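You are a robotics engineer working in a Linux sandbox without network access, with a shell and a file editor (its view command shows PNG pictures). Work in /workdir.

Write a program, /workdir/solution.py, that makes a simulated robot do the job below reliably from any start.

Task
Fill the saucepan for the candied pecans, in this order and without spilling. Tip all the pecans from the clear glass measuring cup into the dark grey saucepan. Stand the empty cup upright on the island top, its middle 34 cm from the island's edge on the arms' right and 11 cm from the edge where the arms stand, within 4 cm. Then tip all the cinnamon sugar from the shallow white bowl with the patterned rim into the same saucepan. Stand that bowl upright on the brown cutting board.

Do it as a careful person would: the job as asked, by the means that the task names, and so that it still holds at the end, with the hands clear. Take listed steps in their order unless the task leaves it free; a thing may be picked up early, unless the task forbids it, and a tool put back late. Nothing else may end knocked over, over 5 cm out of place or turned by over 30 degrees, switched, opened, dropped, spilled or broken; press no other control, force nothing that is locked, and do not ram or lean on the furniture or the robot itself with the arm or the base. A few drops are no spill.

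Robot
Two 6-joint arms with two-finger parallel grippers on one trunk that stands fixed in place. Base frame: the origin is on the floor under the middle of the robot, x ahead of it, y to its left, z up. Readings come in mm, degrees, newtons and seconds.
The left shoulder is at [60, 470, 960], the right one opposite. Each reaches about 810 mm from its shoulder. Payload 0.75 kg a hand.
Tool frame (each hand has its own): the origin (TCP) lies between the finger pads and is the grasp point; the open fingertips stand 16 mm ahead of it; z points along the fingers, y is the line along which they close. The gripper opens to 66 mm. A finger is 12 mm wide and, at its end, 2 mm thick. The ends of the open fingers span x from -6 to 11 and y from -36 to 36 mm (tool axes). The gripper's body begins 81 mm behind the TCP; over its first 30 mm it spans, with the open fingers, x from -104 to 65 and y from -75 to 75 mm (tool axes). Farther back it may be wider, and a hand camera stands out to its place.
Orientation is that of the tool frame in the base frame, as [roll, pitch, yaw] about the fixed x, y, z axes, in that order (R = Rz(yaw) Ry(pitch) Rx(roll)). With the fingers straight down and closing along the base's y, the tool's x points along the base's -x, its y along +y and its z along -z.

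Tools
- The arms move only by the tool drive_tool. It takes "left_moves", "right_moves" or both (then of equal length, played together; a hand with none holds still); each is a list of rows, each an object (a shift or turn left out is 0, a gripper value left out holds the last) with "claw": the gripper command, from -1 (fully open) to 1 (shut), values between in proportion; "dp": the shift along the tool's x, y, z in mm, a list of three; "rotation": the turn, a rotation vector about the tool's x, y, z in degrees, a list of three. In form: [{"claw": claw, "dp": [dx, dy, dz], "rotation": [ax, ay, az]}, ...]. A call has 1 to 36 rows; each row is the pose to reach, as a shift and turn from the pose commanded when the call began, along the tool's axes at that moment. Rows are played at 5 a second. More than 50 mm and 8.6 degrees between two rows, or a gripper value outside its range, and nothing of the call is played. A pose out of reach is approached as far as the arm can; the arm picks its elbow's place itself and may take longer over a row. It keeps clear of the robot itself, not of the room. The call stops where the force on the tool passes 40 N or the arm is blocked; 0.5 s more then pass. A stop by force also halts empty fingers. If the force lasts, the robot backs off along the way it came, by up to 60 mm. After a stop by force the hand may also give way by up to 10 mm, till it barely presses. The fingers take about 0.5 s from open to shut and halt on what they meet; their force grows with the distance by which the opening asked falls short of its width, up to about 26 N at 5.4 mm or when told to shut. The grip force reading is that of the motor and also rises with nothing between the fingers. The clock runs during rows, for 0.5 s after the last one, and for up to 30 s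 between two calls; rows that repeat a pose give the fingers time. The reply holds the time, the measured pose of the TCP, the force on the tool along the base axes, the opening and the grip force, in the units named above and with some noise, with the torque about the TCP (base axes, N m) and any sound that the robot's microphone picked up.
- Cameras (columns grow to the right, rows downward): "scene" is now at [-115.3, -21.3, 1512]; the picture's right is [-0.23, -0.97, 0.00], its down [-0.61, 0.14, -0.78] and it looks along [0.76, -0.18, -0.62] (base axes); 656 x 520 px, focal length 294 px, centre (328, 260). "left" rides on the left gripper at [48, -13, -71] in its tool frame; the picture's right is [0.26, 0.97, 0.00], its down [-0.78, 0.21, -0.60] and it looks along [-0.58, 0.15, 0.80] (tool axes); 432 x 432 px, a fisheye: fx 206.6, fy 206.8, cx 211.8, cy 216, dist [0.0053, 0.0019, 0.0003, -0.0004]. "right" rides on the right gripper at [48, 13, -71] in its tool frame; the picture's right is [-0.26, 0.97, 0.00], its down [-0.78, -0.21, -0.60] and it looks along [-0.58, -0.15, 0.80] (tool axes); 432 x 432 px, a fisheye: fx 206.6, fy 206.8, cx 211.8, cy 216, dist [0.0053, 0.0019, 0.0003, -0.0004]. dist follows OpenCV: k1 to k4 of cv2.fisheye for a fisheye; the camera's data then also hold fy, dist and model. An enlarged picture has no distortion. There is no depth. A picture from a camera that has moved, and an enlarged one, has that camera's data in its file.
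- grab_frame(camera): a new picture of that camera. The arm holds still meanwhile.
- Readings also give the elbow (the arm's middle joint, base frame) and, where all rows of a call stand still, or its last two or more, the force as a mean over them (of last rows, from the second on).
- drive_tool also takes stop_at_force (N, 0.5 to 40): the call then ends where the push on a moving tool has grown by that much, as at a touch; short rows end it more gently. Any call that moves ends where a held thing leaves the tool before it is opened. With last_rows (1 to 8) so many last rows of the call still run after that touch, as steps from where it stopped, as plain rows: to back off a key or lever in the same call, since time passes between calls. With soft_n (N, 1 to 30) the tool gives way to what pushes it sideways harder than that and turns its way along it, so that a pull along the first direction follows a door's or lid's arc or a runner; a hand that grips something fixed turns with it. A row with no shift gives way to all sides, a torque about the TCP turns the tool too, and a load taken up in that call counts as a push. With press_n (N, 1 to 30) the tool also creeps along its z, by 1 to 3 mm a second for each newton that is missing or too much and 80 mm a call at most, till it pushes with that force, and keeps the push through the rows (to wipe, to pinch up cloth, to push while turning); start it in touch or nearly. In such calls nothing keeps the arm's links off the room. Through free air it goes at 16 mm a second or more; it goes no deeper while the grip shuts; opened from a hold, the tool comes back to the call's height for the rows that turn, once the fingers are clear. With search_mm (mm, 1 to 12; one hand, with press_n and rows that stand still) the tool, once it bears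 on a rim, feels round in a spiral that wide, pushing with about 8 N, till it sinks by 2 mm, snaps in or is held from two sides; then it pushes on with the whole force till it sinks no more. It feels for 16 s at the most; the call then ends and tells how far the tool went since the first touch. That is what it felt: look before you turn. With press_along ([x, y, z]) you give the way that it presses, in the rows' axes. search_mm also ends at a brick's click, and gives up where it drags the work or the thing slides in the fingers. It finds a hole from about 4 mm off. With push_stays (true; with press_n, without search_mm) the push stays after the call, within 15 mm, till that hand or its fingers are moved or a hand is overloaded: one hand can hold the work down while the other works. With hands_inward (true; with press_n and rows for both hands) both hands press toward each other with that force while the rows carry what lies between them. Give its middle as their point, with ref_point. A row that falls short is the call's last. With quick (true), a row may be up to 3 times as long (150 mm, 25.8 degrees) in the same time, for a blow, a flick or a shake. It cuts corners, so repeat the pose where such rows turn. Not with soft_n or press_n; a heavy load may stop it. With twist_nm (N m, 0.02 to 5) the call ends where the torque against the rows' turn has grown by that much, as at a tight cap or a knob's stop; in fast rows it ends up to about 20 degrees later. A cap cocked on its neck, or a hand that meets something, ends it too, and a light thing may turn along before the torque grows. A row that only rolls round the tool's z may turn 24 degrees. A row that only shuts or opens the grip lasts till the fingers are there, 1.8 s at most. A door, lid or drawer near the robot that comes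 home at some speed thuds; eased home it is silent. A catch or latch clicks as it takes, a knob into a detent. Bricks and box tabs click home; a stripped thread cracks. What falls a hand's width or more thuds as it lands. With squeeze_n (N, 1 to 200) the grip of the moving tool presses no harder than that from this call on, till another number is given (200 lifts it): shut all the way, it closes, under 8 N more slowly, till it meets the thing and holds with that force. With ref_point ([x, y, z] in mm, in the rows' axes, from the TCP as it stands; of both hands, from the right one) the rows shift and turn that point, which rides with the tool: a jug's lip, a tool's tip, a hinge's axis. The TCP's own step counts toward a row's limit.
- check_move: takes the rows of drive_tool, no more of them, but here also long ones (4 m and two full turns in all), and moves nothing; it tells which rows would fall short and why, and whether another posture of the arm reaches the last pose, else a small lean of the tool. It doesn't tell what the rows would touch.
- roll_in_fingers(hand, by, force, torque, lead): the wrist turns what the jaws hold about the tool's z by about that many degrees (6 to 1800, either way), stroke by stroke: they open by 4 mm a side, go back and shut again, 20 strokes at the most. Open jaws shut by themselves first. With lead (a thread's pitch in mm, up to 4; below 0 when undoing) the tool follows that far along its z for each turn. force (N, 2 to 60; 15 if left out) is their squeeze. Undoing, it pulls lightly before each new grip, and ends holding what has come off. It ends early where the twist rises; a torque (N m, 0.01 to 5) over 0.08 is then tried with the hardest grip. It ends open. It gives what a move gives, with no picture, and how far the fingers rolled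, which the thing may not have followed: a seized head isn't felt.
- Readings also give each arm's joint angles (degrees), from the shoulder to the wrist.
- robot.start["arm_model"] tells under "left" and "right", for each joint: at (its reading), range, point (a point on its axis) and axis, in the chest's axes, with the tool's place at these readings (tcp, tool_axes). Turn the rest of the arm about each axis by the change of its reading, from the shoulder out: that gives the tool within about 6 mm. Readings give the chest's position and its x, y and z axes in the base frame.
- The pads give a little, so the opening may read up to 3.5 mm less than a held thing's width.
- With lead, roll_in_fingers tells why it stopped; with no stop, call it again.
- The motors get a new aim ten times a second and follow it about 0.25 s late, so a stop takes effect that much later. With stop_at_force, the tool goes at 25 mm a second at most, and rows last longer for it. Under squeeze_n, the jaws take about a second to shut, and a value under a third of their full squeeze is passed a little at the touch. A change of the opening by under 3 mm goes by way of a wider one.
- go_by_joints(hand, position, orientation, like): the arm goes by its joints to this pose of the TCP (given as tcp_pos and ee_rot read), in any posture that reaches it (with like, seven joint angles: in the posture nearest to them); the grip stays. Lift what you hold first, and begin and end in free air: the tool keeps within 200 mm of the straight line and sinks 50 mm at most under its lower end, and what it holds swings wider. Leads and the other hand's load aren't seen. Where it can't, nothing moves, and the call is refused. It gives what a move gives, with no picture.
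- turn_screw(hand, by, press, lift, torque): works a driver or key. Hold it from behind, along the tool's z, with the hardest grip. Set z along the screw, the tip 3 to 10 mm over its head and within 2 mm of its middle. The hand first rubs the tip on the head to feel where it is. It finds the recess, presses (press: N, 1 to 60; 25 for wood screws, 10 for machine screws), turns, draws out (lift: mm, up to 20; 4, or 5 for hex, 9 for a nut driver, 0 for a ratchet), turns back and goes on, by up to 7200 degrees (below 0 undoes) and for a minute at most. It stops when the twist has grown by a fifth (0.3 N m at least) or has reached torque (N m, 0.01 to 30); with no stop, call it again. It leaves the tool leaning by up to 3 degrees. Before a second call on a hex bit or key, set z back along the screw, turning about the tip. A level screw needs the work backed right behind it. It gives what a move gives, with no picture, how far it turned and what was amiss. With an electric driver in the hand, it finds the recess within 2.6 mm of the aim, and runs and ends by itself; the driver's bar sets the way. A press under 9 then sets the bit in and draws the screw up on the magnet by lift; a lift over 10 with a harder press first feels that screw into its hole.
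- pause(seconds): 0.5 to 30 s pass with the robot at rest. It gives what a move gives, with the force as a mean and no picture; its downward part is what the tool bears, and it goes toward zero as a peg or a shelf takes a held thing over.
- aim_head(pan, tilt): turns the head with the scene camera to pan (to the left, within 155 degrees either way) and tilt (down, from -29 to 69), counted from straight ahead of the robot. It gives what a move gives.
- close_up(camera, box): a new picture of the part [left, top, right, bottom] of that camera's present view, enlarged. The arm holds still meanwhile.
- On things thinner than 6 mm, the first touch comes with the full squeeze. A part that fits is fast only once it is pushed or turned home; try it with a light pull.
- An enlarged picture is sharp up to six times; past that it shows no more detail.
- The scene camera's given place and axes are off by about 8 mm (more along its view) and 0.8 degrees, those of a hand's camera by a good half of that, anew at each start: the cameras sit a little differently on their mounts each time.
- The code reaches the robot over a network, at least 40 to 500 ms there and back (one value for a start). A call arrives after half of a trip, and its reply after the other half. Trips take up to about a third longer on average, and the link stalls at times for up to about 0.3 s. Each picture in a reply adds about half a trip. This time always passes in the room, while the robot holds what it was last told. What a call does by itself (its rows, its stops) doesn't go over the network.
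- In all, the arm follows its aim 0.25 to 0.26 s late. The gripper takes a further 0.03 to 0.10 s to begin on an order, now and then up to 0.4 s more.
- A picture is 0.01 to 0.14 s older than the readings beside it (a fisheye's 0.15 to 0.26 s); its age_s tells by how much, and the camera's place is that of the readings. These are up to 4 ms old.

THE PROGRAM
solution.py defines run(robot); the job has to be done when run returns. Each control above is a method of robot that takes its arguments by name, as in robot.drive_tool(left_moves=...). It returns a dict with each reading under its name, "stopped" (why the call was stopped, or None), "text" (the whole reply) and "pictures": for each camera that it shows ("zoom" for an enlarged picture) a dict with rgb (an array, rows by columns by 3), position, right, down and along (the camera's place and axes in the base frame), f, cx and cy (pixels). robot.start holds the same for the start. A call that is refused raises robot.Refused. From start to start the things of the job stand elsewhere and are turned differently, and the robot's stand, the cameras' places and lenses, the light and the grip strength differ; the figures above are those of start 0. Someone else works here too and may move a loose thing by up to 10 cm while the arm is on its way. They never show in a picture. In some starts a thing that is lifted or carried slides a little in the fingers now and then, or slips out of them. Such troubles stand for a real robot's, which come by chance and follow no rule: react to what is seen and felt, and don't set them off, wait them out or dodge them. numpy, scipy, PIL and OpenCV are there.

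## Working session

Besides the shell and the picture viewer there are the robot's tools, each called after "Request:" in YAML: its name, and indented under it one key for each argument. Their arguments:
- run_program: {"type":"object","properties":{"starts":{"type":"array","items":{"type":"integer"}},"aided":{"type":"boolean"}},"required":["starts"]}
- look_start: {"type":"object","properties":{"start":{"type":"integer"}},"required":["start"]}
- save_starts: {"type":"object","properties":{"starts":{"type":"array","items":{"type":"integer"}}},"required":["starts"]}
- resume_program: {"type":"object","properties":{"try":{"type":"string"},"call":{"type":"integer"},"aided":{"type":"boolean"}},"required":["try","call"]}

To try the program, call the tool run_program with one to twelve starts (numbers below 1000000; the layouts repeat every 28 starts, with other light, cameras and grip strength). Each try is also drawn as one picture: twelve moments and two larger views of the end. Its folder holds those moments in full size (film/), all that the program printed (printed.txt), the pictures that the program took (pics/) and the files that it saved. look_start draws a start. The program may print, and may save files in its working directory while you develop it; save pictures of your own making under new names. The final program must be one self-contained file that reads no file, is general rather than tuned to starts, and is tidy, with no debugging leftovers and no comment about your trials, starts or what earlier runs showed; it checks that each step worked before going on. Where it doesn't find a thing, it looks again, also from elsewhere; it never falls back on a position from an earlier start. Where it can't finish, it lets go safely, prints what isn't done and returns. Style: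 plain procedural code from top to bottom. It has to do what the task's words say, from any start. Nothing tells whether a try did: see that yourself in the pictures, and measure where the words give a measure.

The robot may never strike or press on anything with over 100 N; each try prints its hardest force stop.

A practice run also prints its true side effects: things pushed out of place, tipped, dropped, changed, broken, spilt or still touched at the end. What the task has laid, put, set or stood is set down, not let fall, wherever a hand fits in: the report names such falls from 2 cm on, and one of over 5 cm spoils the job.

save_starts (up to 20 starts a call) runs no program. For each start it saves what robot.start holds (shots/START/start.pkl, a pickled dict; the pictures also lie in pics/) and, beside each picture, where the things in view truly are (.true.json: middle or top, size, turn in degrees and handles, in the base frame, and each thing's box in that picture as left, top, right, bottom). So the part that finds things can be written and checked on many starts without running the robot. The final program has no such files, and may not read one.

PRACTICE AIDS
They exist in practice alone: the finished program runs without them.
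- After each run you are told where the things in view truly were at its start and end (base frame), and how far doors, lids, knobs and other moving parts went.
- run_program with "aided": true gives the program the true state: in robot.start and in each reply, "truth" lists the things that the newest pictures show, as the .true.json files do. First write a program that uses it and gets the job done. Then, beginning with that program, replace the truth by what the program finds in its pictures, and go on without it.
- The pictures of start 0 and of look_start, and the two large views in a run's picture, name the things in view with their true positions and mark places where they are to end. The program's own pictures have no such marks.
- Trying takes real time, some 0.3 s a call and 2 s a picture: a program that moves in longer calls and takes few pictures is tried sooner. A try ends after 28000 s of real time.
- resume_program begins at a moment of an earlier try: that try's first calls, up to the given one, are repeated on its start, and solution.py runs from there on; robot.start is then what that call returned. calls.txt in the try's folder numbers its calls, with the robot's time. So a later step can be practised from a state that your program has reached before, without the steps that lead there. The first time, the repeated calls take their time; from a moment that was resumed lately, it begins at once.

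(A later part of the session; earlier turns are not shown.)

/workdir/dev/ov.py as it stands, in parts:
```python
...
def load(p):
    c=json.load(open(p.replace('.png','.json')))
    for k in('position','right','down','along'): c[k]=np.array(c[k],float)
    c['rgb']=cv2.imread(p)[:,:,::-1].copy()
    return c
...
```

View /workdir/dev/m.png

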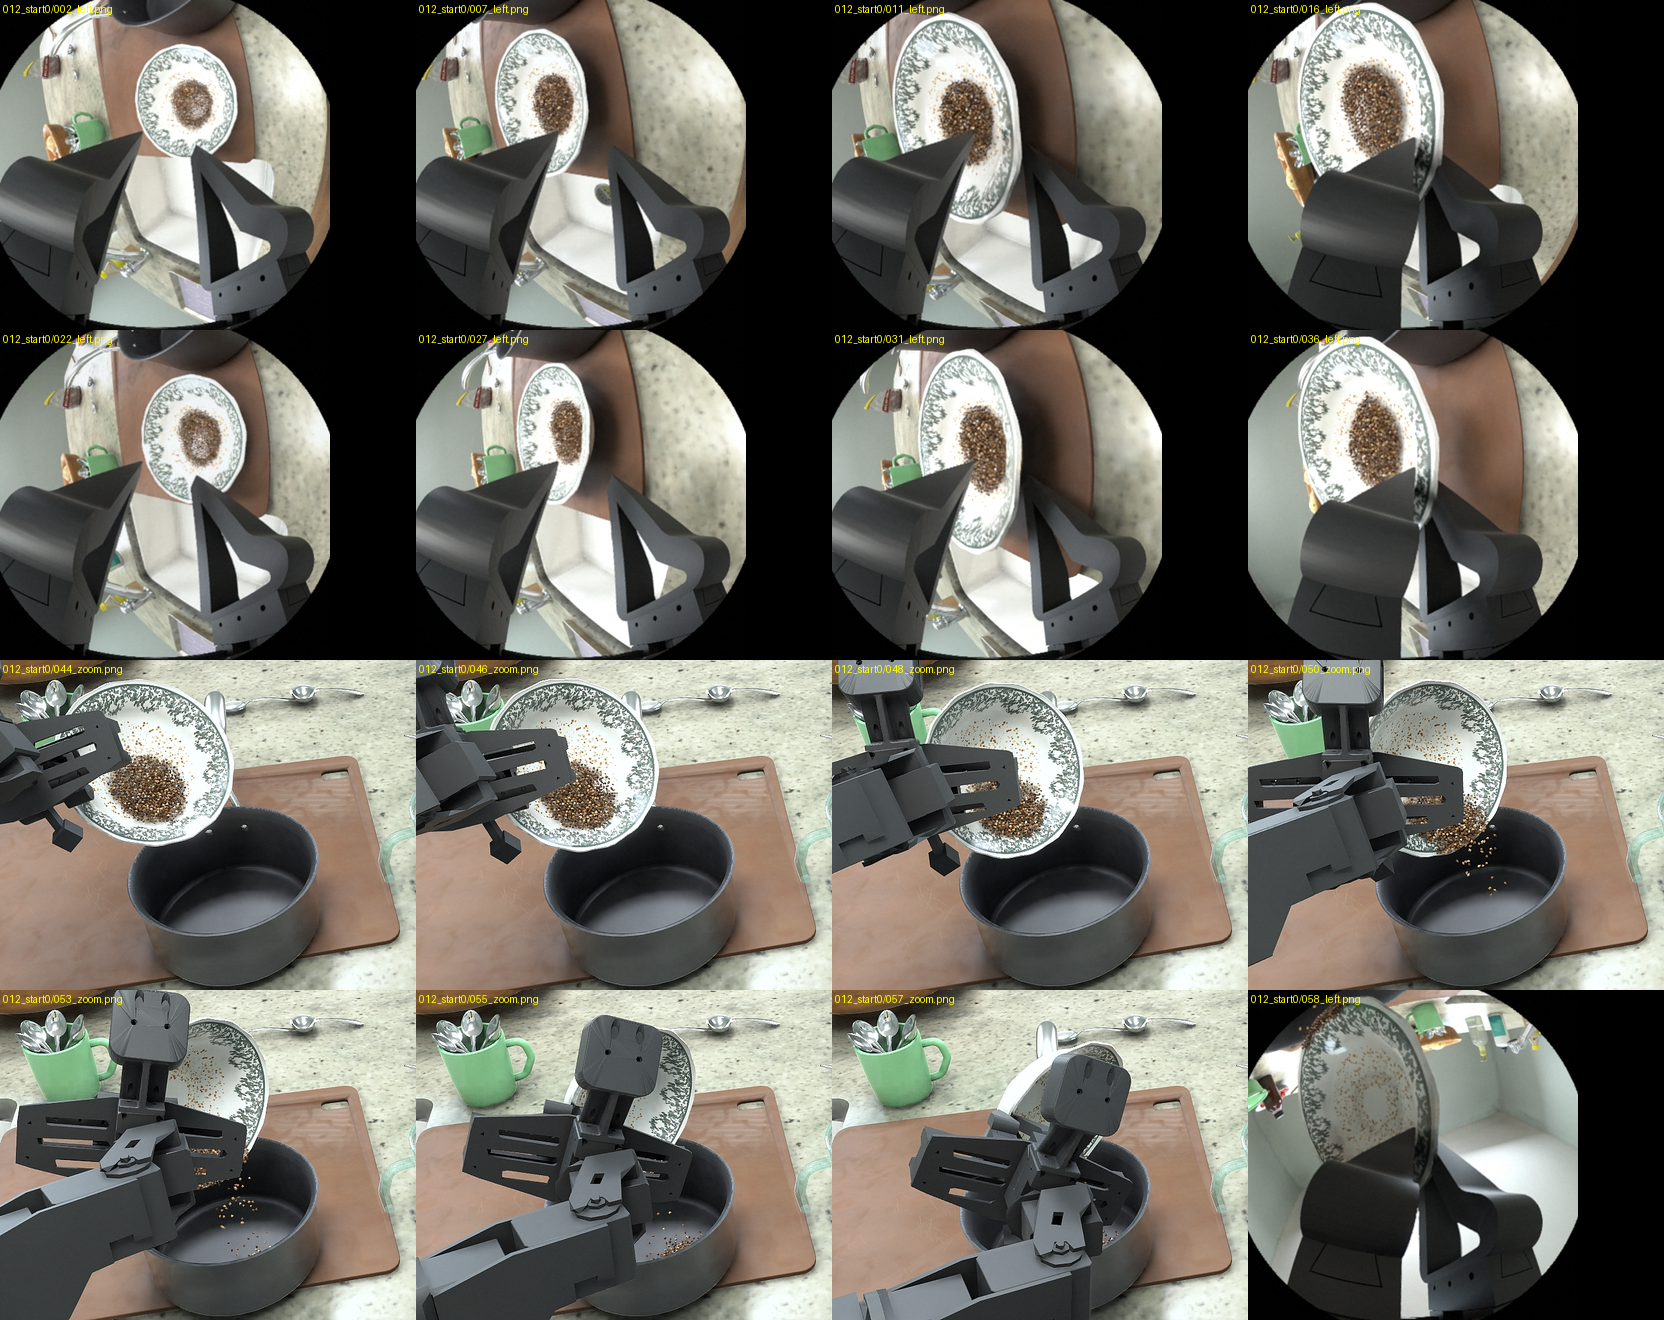

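```bash
cd /workdir; mkdir -p src
cat > src/a_head.py <<'EOF'
"""Tip the pecans and then the cinnamon sugar into the saucepan, and stand the empty vessels down.

Both vessels are wider than the gripper, so each is pinched by its wall. Lengths are in mm, angles in degrees.
A vessel's frame has its origin in the middle of the rim and z up its axis; the cup's x points at its handle.
"""
import itertools

import cv2
import numpy as np
from scipy.optimize import least_squares
from scipy.spatial.transform import Rotation

X, Y, UP = np.eye(3)

# The kitchen and the job.
COUNTER_Z = 915.0
BOARD_Z = 921.0
CUP_FROM_RIGHT, CUP_FROM_FRONT = 340.0, 110.0
PAN = {'name': 'saucepan', 'radius': 91.0, 'rim_z': 1006.0}
CUP = {
    'name': 'measuring cup', 'hand': 'right', 'radius': 53.0, 'height': 93.0, 'rim_z': 1008.0,
    'profile': [(57, 0), (43, -93)], 'extras': [(70, 0, -12), (98, 0, -30), (98, 0, -62), (-69, 0, 0)],
    'wall': 8.0, 'slant': 33.0, 'depth': 22.0,
    'holds_to': 60.0, 'empty_at': 122.0, 'lip_turns': [(50, 15), (35, 15), (65, 25)],
}
BOWL = {
    'name': 'bowl', 'hand': 'left', 'radius': 75.0, 'height': 49.0, 'rim_z': 970.0,
    'profile': [(78, 0), (58, -28), (35, -49)], 'extras': [],
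    'wall': 35.0, 'slant': 0.0, 'depth': 20.0,
    'holds_to': 35.0, 'empty_at': 115.0, 'lip_turns': [(55, 45), (70, 55)],
}

# The arms.
REACH = 560.0           # shoulder to wrist; farther out, joint friction alone reads as an overload
CLEARANCE = 24.0        # kept over the pan's rim
HALF_OPEN, SHUT = 0.0, 1.0
FOREARM_TO_TOOL = np.array([[0.0, 0, 1], [0, 1, 0], [-1, 0, 0]])
HAND_POINTS = np.array(
    [(x, y, z) for x in (-30, 30) for y in (-75, 75) for z in (-81, -111)]
    + [(x, y, z) for x, z in ((65, -60), (65, -95), (-104, -81), (-135, -110), (-135, -160)) for y in (-27, 27)]
    + [(x, y, z) for x in (-35, 35) for y in (-35, 35) for z in (-150, -235)], float)


EOF
cat > src/b_geom.py <<'EOF'
# ---------------------------------------------------------------- geometry

def unit(v):
    return np.asarray(v, float) / np.linalg.norm(v)


def heading(deg):
    a = np.radians(deg)
    return np.stack([np.cos(a), np.sin(a), np.zeros_like(a, float)], -1)


def azimuth(v):
    return float(np.degrees(np.arctan2(v[1], v[0])))


def wrap(deg):
    return (deg + 180.0) % 360.0 - 180.0


def turn(axis, deg):
    return Rotation.from_rotvec(unit(axis) * deg, degrees=True).as_matrix()


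def rotvec(R):
    return Rotation.from_matrix(R).as_rotvec(degrees=True)


def pose(R, p):
    T = np.eye(4)
    T[:3, :3], T[:3, 3] = R, p
    return T


def shifted(T, d):
    return pose(T[:3, :3], T[:3, 3] + d)


def carried(T, points):
    return np.asarray(points, float) @ T[:3, :3].T + T[:3, 3]


def gap(A, B):
    """Distance and angle between two poses."""
    return np.linalg.norm(A[:3, 3] - B[:3, 3]), np.linalg.norm(rotvec(A[:3, :3] @ B[:3, :3].T))


def steps(start, path, mm, deg):
    """The path, cut into pieces of at most mm and deg."""
    poses = []
    for T in path:
        far, angle = gap(start, T)
        n = max(1, int(np.ceil(max(far / mm, angle / deg))))
        spin = rotvec(T[:3, :3] @ start[:3, :3].T)
        for s in np.arange(1, n + 1) / n:
            R = Rotation.from_rotvec(spin * s, degrees=True).as_matrix() @ start[:3, :3]
            poses.append(pose(R, start[:3, 3] + s * (T[:3, 3] - start[:3, 3])))
        start = T
    return poses


def circle(radius, z=0.0, n=36):
    return radius * heading(np.arange(n) * 360.0 / n) + z * UP


def outline(vessel):
    """Points on the outside of a vessel, in its frame."""
    return np.vstack([circle(r, z) for r, z in vessel['profile']] + [np.reshape(vessel['extras'], (-1, 3))])


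EOF
cat > src/c_arm.py <<'EOF'
# ---------------------------------------------------------------- arms

def describe_arm(start, hand):
    model = start['arm_model'][hand]
    shoulder, elbow, wrist = (np.array(model['point'][i]) for i in (1, 3, 5))
    return {
        'hand': hand, 'shoulder': shoulder + start['chest position'],
        'links': [np.linalg.norm(a - b) for a, b in ((shoulder, elbow), (elbow, wrist), (wrist, model['tcp']))],
        'home': tool_pose(start, hand), 'aim': tool_pose(start, hand), 'sag': np.zeros(6), 'way': np.zeros(6),
    }


def tool_pose(reply, hand):
    R = Rotation.from_euler('xyz', reply[hand + '_ee_rot'], degrees=True).as_matrix()
    return pose(R, reply[hand + '_tcp_pos'])


def wrist_offset(arm, T):
    return T[:3, 3] - arm['links'][2] * T[:3, 2] - arm['shoulder']


def arm_angles(arm, T):
    """Swivel, shoulder, elbow, forearm roll, wrist bend and hand roll that put the tool at T."""
    upper, fore = arm['links'][:2]
    w = wrist_offset(arm, T)
    d = min(np.linalg.norm(w), upper + fore - 0.1)
    at_shoulder = np.degrees(np.arccos((d * d + upper ** 2 - fore ** 2) / (2 * d * upper)))
    at_wrist = np.degrees(np.arccos((d * d + fore ** 2 - upper ** 2) / (2 * d * fore)))
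    rise = np.degrees(np.arctan2(w[2], np.hypot(w[0], w[1])))
    forearm = turn(UP, azimuth(w)) @ turn(Y, at_wrist - rise)
    wrist = Rotation.from_matrix(forearm.T @ T[:3, :3] @ FOREARM_TO_TOOL.T).as_euler('XYX', degrees=True)
    return np.r_[azimuth(w), rise + at_shoulder, at_shoulder + at_wrist, wrist]


def arm_pose(arm, q):
    upper = turn(UP, q[0]) @ turn(Y, -q[1])
    forearm = upper @ turn(Y, q[2])
    R = forearm @ Rotation.from_euler('XYX', q[3:], degrees=True).as_matrix() @ FOREARM_TO_TOOL
    return pose(R, arm['shoulder'] + np.array(arm['links']) @ [upper[:, 0], forearm[:, 0], R[:, 2]])


def strain(arm, poses):
    """By how many degrees the poses ask for an awkward wrist: 0 if they are all comfortable."""
    q = np.array([arm_angles(arm, T) for T in poses])
    return max(0.0, 20 - q[:, 4].min(), q[:, 4].max() - 116, np.abs(q[:, [3, 5]]).max() - 162)


def within_reach(arm, T):
    """T, drawn level towards the shoulder as far as it is beyond reach."""
    w = wrist_offset(arm, T)
    beyond = np.hypot(w[0], w[1]) - np.sqrt(max(REACH ** 2 - w[2] ** 2, 0.0))
    return shifted(T, -max(beyond, 0.0) * heading(azimuth(w)))


def stiction(arm, T):
    """How far each joint's command must lead before the joint moves."""
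    lever = np.linalg.norm((T[:3, 3] - arm['shoulder'])[:2])
    return np.array([0.15, 0.002 * lever, 0.55, 0.4, 0.3, 0.3])


def here(bot, arm):
    return tool_pose(bot['now'], arm['hand'])


def play(bot, arm, aims, claw=None):
    """Send commanded poses to the arm. Returns why it stopped early, or None."""
    aims = steps(arm['aim'], aims, 48, 8.3)
    for first in range(0, len(aims), 36):
        chunk = aims[first:first + 36]
        rows = []
        for T in chunk:
            D = np.linalg.inv(arm['aim']) @ T
            rows.append({'dp': D[:3, 3].tolist(), 'rotation': rotvec(D[:3, :3]).tolist()})
            if claw is not None:
                rows[-1]['claw'] = claw
        bot['now'] = bot['robot'].drive_tool(**{arm['hand'] + '_moves': rows})
        if bot['now']['stopped']:
            arm['aim'] = here(bot, arm)
            return bot['now']['stopped']
        arm['aim'] = chunk[-1]
    return None


def glide(bot, arm, path, mm=25.0, deg=6.0, claw=None, learn=True):
    """Take the tool along the path, with each joint's command leading by its sag and its stiction."""
    q = arm_angles(arm, here(bot, arm))
    aims = []
    for T in steps(here(bot, arm), path, mm, deg):
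        q_before, q = q, arm_angles(arm, T)
        arm['way'] = np.clip(arm['way'] + wrap(q - q_before) / 0.15, -1, 1)
        lead = stiction(arm, T) * arm['way']
        aims.append(arm_pose(arm, q + arm['sag'] + lead))
    stopped = play(bot, arm, aims, claw)
    if learn and not stopped:
        lag = wrap(arm_angles(arm, arm['aim']) - arm_angles(arm, here(bot, arm)))
        arm['sag'] = np.clip(lag - lead, -4.0, 4.0)
    return stopped


def settle(bot, arm, T, within):
    """Correct the tool's place till it is that near to T; tells whether it is."""
    for _ in range(3):
        if gap(T, here(bot, arm))[0] < within or glide(bot, arm, [T], mm=8):
            break
    return gap(T, here(bot, arm))[0] < 2 * within


def set_claw(bot, arm, claw):
    play(bot, arm, [arm['aim']] * 4, claw)
    return bot['now'][arm['hand'] + '_gripper_width']


EOF
cat > src/e_plan.py <<'EOF'
# ---------------------------------------------------------------- planning

def pinch(vessel, bearing, side):
    """The tool's pose in the vessel's frame for a pinch on the wall at that bearing, slanting to that side."""
    outward, along = heading(bearing), heading(bearing + 90.0 * side)
    wall, slant = np.radians([vessel['wall'], vessel['slant']])
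    down = -np.cos(wall) * UP - np.sin(wall) * outward
    z = np.cos(slant) * down + np.sin(slant) * along
    y = -side * (np.cos(wall) * outward - np.sin(wall) * UP)
    centring = 0.5 * vessel['depth'] * np.tan(slant) - 4 * np.sin(slant)
    return pose(np.c_[np.cross(y, z), y, z], vessel['radius'] * outward + vessel['depth'] * down + centring * along)


def pour_pose(arm, vessel, hold, pan, tilt, lip_turn, swing):
    """The tool's pose with the vessel tipped by tilt and its lip low over the pan, and how far it falls short.

    lip_turn takes the lip round the rim, from opposite the pinch towards the hand's camera.
    swing takes the wrist round the lip, from the line to the shoulder.
    """
    lip_bearing = hold['bearing'] + 180.0 + hold['side'] * lip_turn
    tipped = turn(Y, tilt) @ turn(UP, -lip_bearing)
    V = pose(tipped, -tipped @ (vessel['radius'] * heading(lip_bearing)))
    wrist = carried(V @ hold['grip'], -arm['links'][2] * UP)
    direction = azimuth(arm['shoulder'] - pan) + swing - azimuth(wrist)
    V = pose(turn(UP, direction), pan - 18.0 * heading(direction)) @ V
    T = V @ hold['grip']
    lowest = min(carried(V, outline(vessel))[:, 2].min(), carried(T, HAND_POINTS)[:, 2].min())
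    T = within_reach(arm, shifted(T, (pan[2] + CLEARANCE - lowest) * UP))
    lip = carried(T @ np.linalg.inv(hold['grip']), vessel['radius'] * heading(lip_bearing))
    return T, np.linalg.norm((lip + 18.0 * heading(direction) - pan)[:2]), lip[2] - pan[2]


def plan_pour(arm, vessel, hold, pan):
    """The tool's poses from upright to fully tipped, with their tilts; None if the pan can't be served."""
    tilts = np.linspace(0.0, vessel['empty_at'], 13)
    flowing = tilts > vessel['holds_to']
    best = (np.inf, None)
    for lip_turns, swing in itertools.product(vessel['lip_turns'], range(-60, 61, 10)):
        turns = np.interp(tilts, [vessel['holds_to'], vessel['holds_to'] + 45], lip_turns)
        poses, short, high = zip(*[pour_pose(arm, vessel, hold, pan, *at, swing) for at in zip(tilts, turns)])
        short, high = np.array(short)[flowing], np.array(high)[flowing]
        q = np.array([arm_angles(arm, T) for T in poses])
        travel = np.abs(np.diff(q[:, 3:], axis=0)).sum()
        cost = short.max() + short.mean() + 0.5 * high.mean() + 0.05 * travel + 3 * strain(arm, poses)
        if short.max() < 45 and strain(arm, poses) < 8 and cost < best[0]:
            best = (cost, list(zip(tilts, poses)), lip_turns, swing, short, high, q)
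    return best


EOF
cat > dev/tplan.py <<'EOF'
import pickle,time
for f in ('a_head','b_geom','c_arm','e_plan'): exec(open(f'/workdir/src/{f}.py').read())
np.set_printoptions(suppress=True,linewidth=200)
S=pickle.load(open('/workdir/shots/0/start.pkl','rb'))
for v in (CUP,BOWL):
    arm=describe_arm(S,v['hand']); print(arm['links'],arm_angles(arm,arm['home']).round(1),gap(arm_pose(arm,arm_angles(arm,arm['home'])),arm['home']))
    for side in (-1,1):
      hold={'bearing':60*-side,'side':side}; hold['grip']=pinch(v,hold['bearing'],side)
      for pan in ([460,47],[460,-53],[510,97],[460,97],[510,-3],[530,117],[560,47],[400,-100]):
        t=time.time(); b=plan_pour(arm,v,hold,np.array([*pan,1006.]))
        if b[1] is None: print(side,pan,'none'); continue
        q=b[6]; print(side,pan,round(b[0]),b[2],b[3],'short',b[4].round(),'high',b[5].round(),'roll',q[[0,6,-1],3].round(),'bend',q[:,4].min().round(),q[:,4].max().round(),'tw',q[[0,6,-1],5].round(),round(time.time()-t,2))
EOF
python3 dev/tplan.py
```

```text
[np.float64(305.8379309372858), np.float64(300.03793093540685), np.float64(199.80312810364106)] [ -0.1  98.1  79.5   0.1 108.9  -0.3] (np.float64(0.0), np.float64(2.0665855830646533e-14))
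-1 [460, 47] 32 (50, 15) 30 short [0. 0. 0. 0. 0. 0. 0.] high [60. 45. 33. 28. 28. 35. 67.] roll [ 34.  85. 143.] bend 52.0 95.0 tw [-92. -61. -48.] 0.18
-1 [460, -53] 31 (35, 15) 40 short [0. 0. 0. 0. 0. 0. 0.] high [60. 45. 28. 28. 28. 35. 67.] roll [ 34.  79. 134.] bend 65.0 102.0 tw [-104.  -51.  -41.] 0.19
-1 [510, 97] 90 (65, 25) 20 short [40. 25. 16.  8.  2.  0.  0.] high [60. 44. 38. 35. 40. 60. 87.] roll [ 31.  94. 154.] bend 41.0 88.0 tw [-82. -78. -64.] 0.16
-1 [460, 97] 49 (65, 25) 20 short [10.  0.  0.  0.  0.  0.  0.] high [60. 44. 38. 35. 40. 60. 87.] roll [ 32.  94. 156.] bend 45.0 88.0 tw [-82. -78. -67.] 0.17
-1 [510, -3] 32 (50, 15) 30 short [0. 0. 0. 0. 0. 0. 0.] high [60. 45. 33. 28. 28. 35. 67.] roll [ 34.  86. 143.] bend 52.0 95.0 tw [-92. -62. -48.] 0.18
-1 [530, 117] none
-1 [560, 47] 83 (65, 25) 20 short [35. 21. 11.  3.  0.  0.  0.] high [60. 44. 38. 35. 40. 60. 87.] roll [ 31.  94. 155.] bend 42.0 88.0 tw [-82. -78. -65.] 0.16
-1 [400, -100] 31 (35, 15) 40 short [0. 0. 0. 0. 0. 0. 0.] high [60. 45. 28. 28. 28. 35. 67.] roll [ 34.  81. 133.] bend 68.0 98.0 tw [-109.  -58.  -44.] 0.19
1 [460, 47] 32 (50, 15) -30 short [0. 0. 0. 0. 0. 0. 0.] high [60. 45. 33. 28. 28. 35. 67.] roll [ -34.  -85. -143.] bend 52.0 95.0 tw [92. 61. 48.] 0.18
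1 [460, -53] 31 (35, 15) -40 short [0. 0. 0. 0. 0. 0. 0.] high [60. 45. 28. 28. 28. 35. 67.] roll [ -34.  -79. -134.] bend 65.0 102.0 tw [104.  51.  41.] 0.19
1 [510, 97] 90 (65, 25) -20 short [40. 25. 16.  8.  2.  0.  0.] high [60. 44. 38. 35. 40. 60. 87.] roll [ -31.  -94. -154.] bend 41.0 88.0 tw [82. 78. 64.] 0.16
1 [460, 97] 49 (65, 25) -20 short [10.  0.  0.  0.  0.  0.  0.] high [60. 44. 38. 35. 40. 60. 87.] roll [ -32.  -94. -156.] bend 45.0 88.0 tw [82. 78. 67.] 0.17
1 [510, -3] 32 (50, 15) -30 short [0. 0. 0. 0. 0. 0. 0.] high [60. 45. 33. 28. 28. 35. 67.] roll [ -34.  -86. -143.] bend 52.0 95.0 tw [92. 62. 48.] 0.21
1 [530, 117] none
1 [560, 47] 83 (65, 25) -20 short [35. 21. 11.  3.  0.  0.  0.] high [60. 44. 38. 35. 40. 60. 87.] roll [ -31.  -94. -155.] bend 42.0 88.0 tw [82. 78. 65.] 0.16
1 [400, -100] 31 (35, 15) -40 short [0. 0. 0. 0. 0. 0. 0.] high [60. 45. 28. 28. 28. 35. 67.] roll [ -34.  -81. -133.] bend 68.0 98.0 tw [109.  58.  44.] 0.19
[np.float64(305.80987557631295), np.float64(300.0370310478358), np.float64(199.70913849896803)] [  0.1  98.1  79.7  -0.1 108.9  -0.2] (np.float64(5.684341886080802e-14), np.float64(1.8045219985554898e-14))
-1 [460, 47] 27 (70, 55) 30 short [0. 0. 0. 0. 0. 0. 0. 0. 0.] high [38. 30. 26. 27. 27. 27. 27. 27. 26.] roll [ 33.  46. 109.] bend 54.0 85.0 tw [-161.  -75.  -77.] 0.13
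-1 [460, -53] 55 (70, 55) 10 short [ 7. 14. 17. 14.  2.  0.  0.  0.  0.] high [38. 30. 26. 27. 27. 27. 27. 27. 26.] roll [ 21.  36. 135.] bend 24.0 75.0 tw [-129.  -50.  -96.] 0.11
-1 [510, 97] 27 (70, 55) 30 short [0. 0. 0. 0. 0. 0. 0. 0. 0.] high [38. 30. 26. 27. 27. 27. 27. 27. 26.] roll [ 33.  46. 109.] bend 54.0 85.0 tw [-161.  -75.  -77.] 0.13
-1 [460, 97] 28 (70, 55) 20 short [0. 0. 0. 0. 0. 0. 0. 0. 0.] high [38. 30. 26. 27. 27. 27. 27. 27. 26.] roll [ 30.  44. 120.] bend 41.0 75.0 tw [-149.  -68.  -87.] 0.13
-1 [510, -3] 47 (70, 55) 10 short [ 2.  9. 11.  8.  0.  0.  0.  0.  0.] high [38. 30. 26. 27. 27. 27. 27. 27. 26.] roll [ 21.  36. 135.] bend 24.0 75.0 tw [-129.  -50.  -97.] 0.11
-1 [530, 117] 27 (70, 55) 30 short [0. 0. 0. 0. 0. 0. 0. 0. 0.] high [38. 30. 26. 27. 27. 27. 27. 27. 26.] roll [ 33.  46. 109.] bend 54.0 85.0 tw [-161.  -74.  -77.] 0.13
-1 [560, 47] 50 (70, 55) 10 short [ 4. 11. 13. 10.  0.  0.  0.  0.  0.] high [38. 30. 26. 27. 27. 27. 27. 27. 26.] roll [ 21.  36. 135.] bend 24.0 75.0 tw [-129.  -50.  -96.] 0.11
-1 [400, -100] 63 (70, 55) 10 short [12. 19. 22. 19.  7.  0.  0.  0.  0.] high [38. 30. 26. 27. 27. 27. 27. 27. 26.] roll [ 21.  36. 134.] bend 24.0 75.0 tw [-128.  -50.  -96.] 0.11
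1 [460, 47] 27 (70, 55) -30 short [0. 0. 0. 0. 0. 0. 0. 0. 0.] high [38. 30. 26. 27. 27. 27. 27. 27. 26.] roll [ -33.  -46. -109.] bend 54.0 85.0 tw [161.  75.  77.] 0.13
1 [460, -53] 55 (70, 55) -10 short [ 7. 14. 17. 14.  2.  0.  0.  0.  0.] high [38. 30. 26. 27. 27. 27. 27. 27. 26.] roll [ -21.  -36. -135.] bend 24.0 75.0 tw [129.  50.  96.] 0.12
1 [510, 97] 27 (70, 55) -30 short [0. 0. 0. 0. 0. 0. 0. 0. 0.] high [38. 30. 26. 27. 27. 27. 27. 27. 26.] roll [ -33.  -46. -109.] bend 54.0 85.0 tw [161.  75.  77.] 0.14
1 [460, 97] 28 (70, 55) -20 short [0. 0. 0. 0. 0. 0. 0. 0. 0.] high [38. 30. 26. 27. 27. 27. 27. 27. 26.] roll [ -30.  -44. -120.] bend 41.0 75.0 tw [149.  68.  87.] 0.15
1 [510, -3] 47 (70, 55) -10 short [ 2.  9. 11.  8.  0.  0.  0.  0.  0.] high [38. 30. 26. 27. 27. 27. 27. 27. 26.] roll [ -21.  -36. -135.] bend 24.0 75.0 tw [129.  50.  97.] 0.13
1 [530, 117] 27 (70, 55) -30 short [0. 0. 0. 0. 0. 0. 0. 0. 0.] high [38. 30. 26. 27. 27. 27. 27. 27. 26.] roll [ -33.  -46. -109.] bend 54.0 85.0 tw [161.  74.  77.] 0.14
1 [560, 47] 50 (70, 55) -10 short [ 4. 11. 13. 10.  0.  0.  0.  0.  0.] high [38. 30. 26. 27. 27. 27. 27. 27. 26.] roll [ -21.  -36. -135.] bend 24.0 75.0 tw [129.  50.  96.] 0.12
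1 [400, -100] 63 (70, 55) -10 short [12. 19. 22. 19.  7.  0.  0.  0.  0.] high [38. 30. 26. 27. 27. 27. 27. 27. 26.] roll [ -21.  -36. -134.] bend 24.0 75.0 tw [128.  50.  96.] 0.12
```

```bash
cd /workdir; ls; ls src dev runs; cat src/a_head.py src/b_geom.py
```

```text
dev
pics
runs
shots
solution.py
src
start0
dev:
core.py
exp1.py
exp2.py
exp3.py
exp4.py
exp5.py
exp6.py
exp7.py
exp8.py
expc.py
expp.py
kin.py
m.png
m0.png
m1.png
mont.py
ov.py
scan.py
showlog.py
t1.py
tplan.py

runs:
003_start0
004_start0
005_start0
006_start0
007_start0
008_start0
009_start0
009_start1
009_start2
010_start1
010_start3
010_start5
011_start1
012_start0

src:
a_head.py
b_geom.py
c_arm.py
e_plan.py
"""Tip the pecans and then the cinnamon sugar into the saucepan, and stand the empty vessels down.

Both vessels are wider than the gripper, so each is pinched by its wall. Lengths are in mm, angles in degrees.
A vessel's frame has its origin in the middle of the rim and z up its axis; the cup's x points at its handle.
"""
import itertools

import cv2
import numpy as np
from scipy.optimize import least_squares
from scipy.spatial.transform import Rotation

X, Y, UP = np.eye(3)

# The kitchen and the job.
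COUNTER_Z = 915.0
BOARD_Z = 921.0
CUP_FROM_RIGHT, CUP_FROM_FRONT = 340.0, 110.0
PAN = {'name': 'saucepan', 'radius': 91.0, 'rim_z': 1006.0}
CUP = {
    'name': 'measuring cup', 'hand': 'right', 'radius': 53.0, 'height': 93.0, 'rim_z': 1008.0,
    'profile': [(57, 0), (43, -93)], 'extras': [(70, 0, -12), (98, 0, -30), (98, 0, -62), (-69, 0, 0)],
    'wall': 8.0, 'slant': 33.0, 'depth': 22.0,
    'holds_to': 60.0, 'empty_at': 122.0, 'lip_turns': [(50, 15), (35, 15), (65, 25)],
}
BOWL = {
    'name': 'bowl', 'hand': 'left', 'radius': 75.0, 'height': 49.0, 'rim_z': 970.0,
    'profile': [(78, 0), (58, -28), (35, -49)], 'extras': [],
    'wall': 35.0, 'slant': 0.0, 'depth': 20.0,
    'holds_to': 35.0, 'empty_at': 115.0, 'lip_turns': [(55, 45), (70, 55)],
}

# The arms.
REACH = 560.0           # shoulder to wrist; farther out, joint friction alone reads as an overload
CLEARANCE = 24.0        # kept over the pan's rim
HALF_OPEN, SHUT = 0.0, 1.0
FOREARM_TO_TOOL = np.array([[0.0, 0, 1], [0, 1, 0], [-1, 0, 0]])
HAND_POINTS = np.array(
    [(x, y, z) for x in (-30, 30) for y in (-75, 75) for z in (-81, -111)]
    + [(x, y, z) for x, z in ((65, -60), (65, -95), (-104, -81), (-135, -110), (-135, -160)) for y in (-27, 27)]
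    + [(x, y, z) for x in (-35, 35) for y in (-35, 35) for z in (-150, -235)], float)


# ---------------------------------------------------------------- geometry

def unit(v):
    return np.asarray(v, float) / np.linalg.norm(v)


def heading(deg):
    a = np.radians(deg)
    return np.stack([np.cos(a), np.sin(a), np.zeros_like(a, float)], -1)


def azimuth(v):
    return float(np.degrees(np.arctan2(v[1], v[0])))


def wrap(deg):
    return (deg + 180.0) % 360.0 - 180.0


def turn(axis, deg):
    return Rotation.from_rotvec(unit(axis) * deg, degrees=True).as_matrix()


def rotvec(R):
    return Rotation.from_matrix(R).as_rotvec(degrees=True)


def pose(R, p):
    T = np.eye(4)
    T[:3, :3], T[:3, 3] = R, p
    return T


def shifted(T, d):
    return pose(T[:3, :3], T[:3, 3] + d)


def carried(T, points):
    return np.asarray(points, float) @ T[:3, :3].T + T[:3, 3]


def gap(A, B):
    """Distance and angle between two poses."""
    return np.linalg.norm(A[:3, 3] - B[:3, 3]), np.linalg.norm(rotvec(A[:3, :3] @ B[:3, :3].T))


def steps(start, path, mm, deg):
    """The path, cut into pieces of at most mm and deg."""
    poses = []
    for T in path:
        far, angle = gap(start, T)
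        n = max(1, int(np.ceil(max(far / mm, angle / deg))))
        spin = rotvec(T[:3, :3] @ start[:3, :3].T)
        for s in np.arange(1, n + 1) / n:
            R = Rotation.from_rotvec(spin * s, degrees=True).as_matrix() @ start[:3, :3]
            poses.append(pose(R, start[:3, 3] + s * (T[:3, 3] - start[:3, 3])))
        start = T
    return poses


def circle(radius, z=0.0, n=36):
    return radius * heading(np.arange(n) * 360.0 / n) + z * UP


def outline(vessel):
    """Points on the outside of a vessel, in its frame."""
    return np.vstack([circle(r, z) for r, z in vessel['profile']] + [np.reshape(vessel['extras'], (-1, 3))])
```

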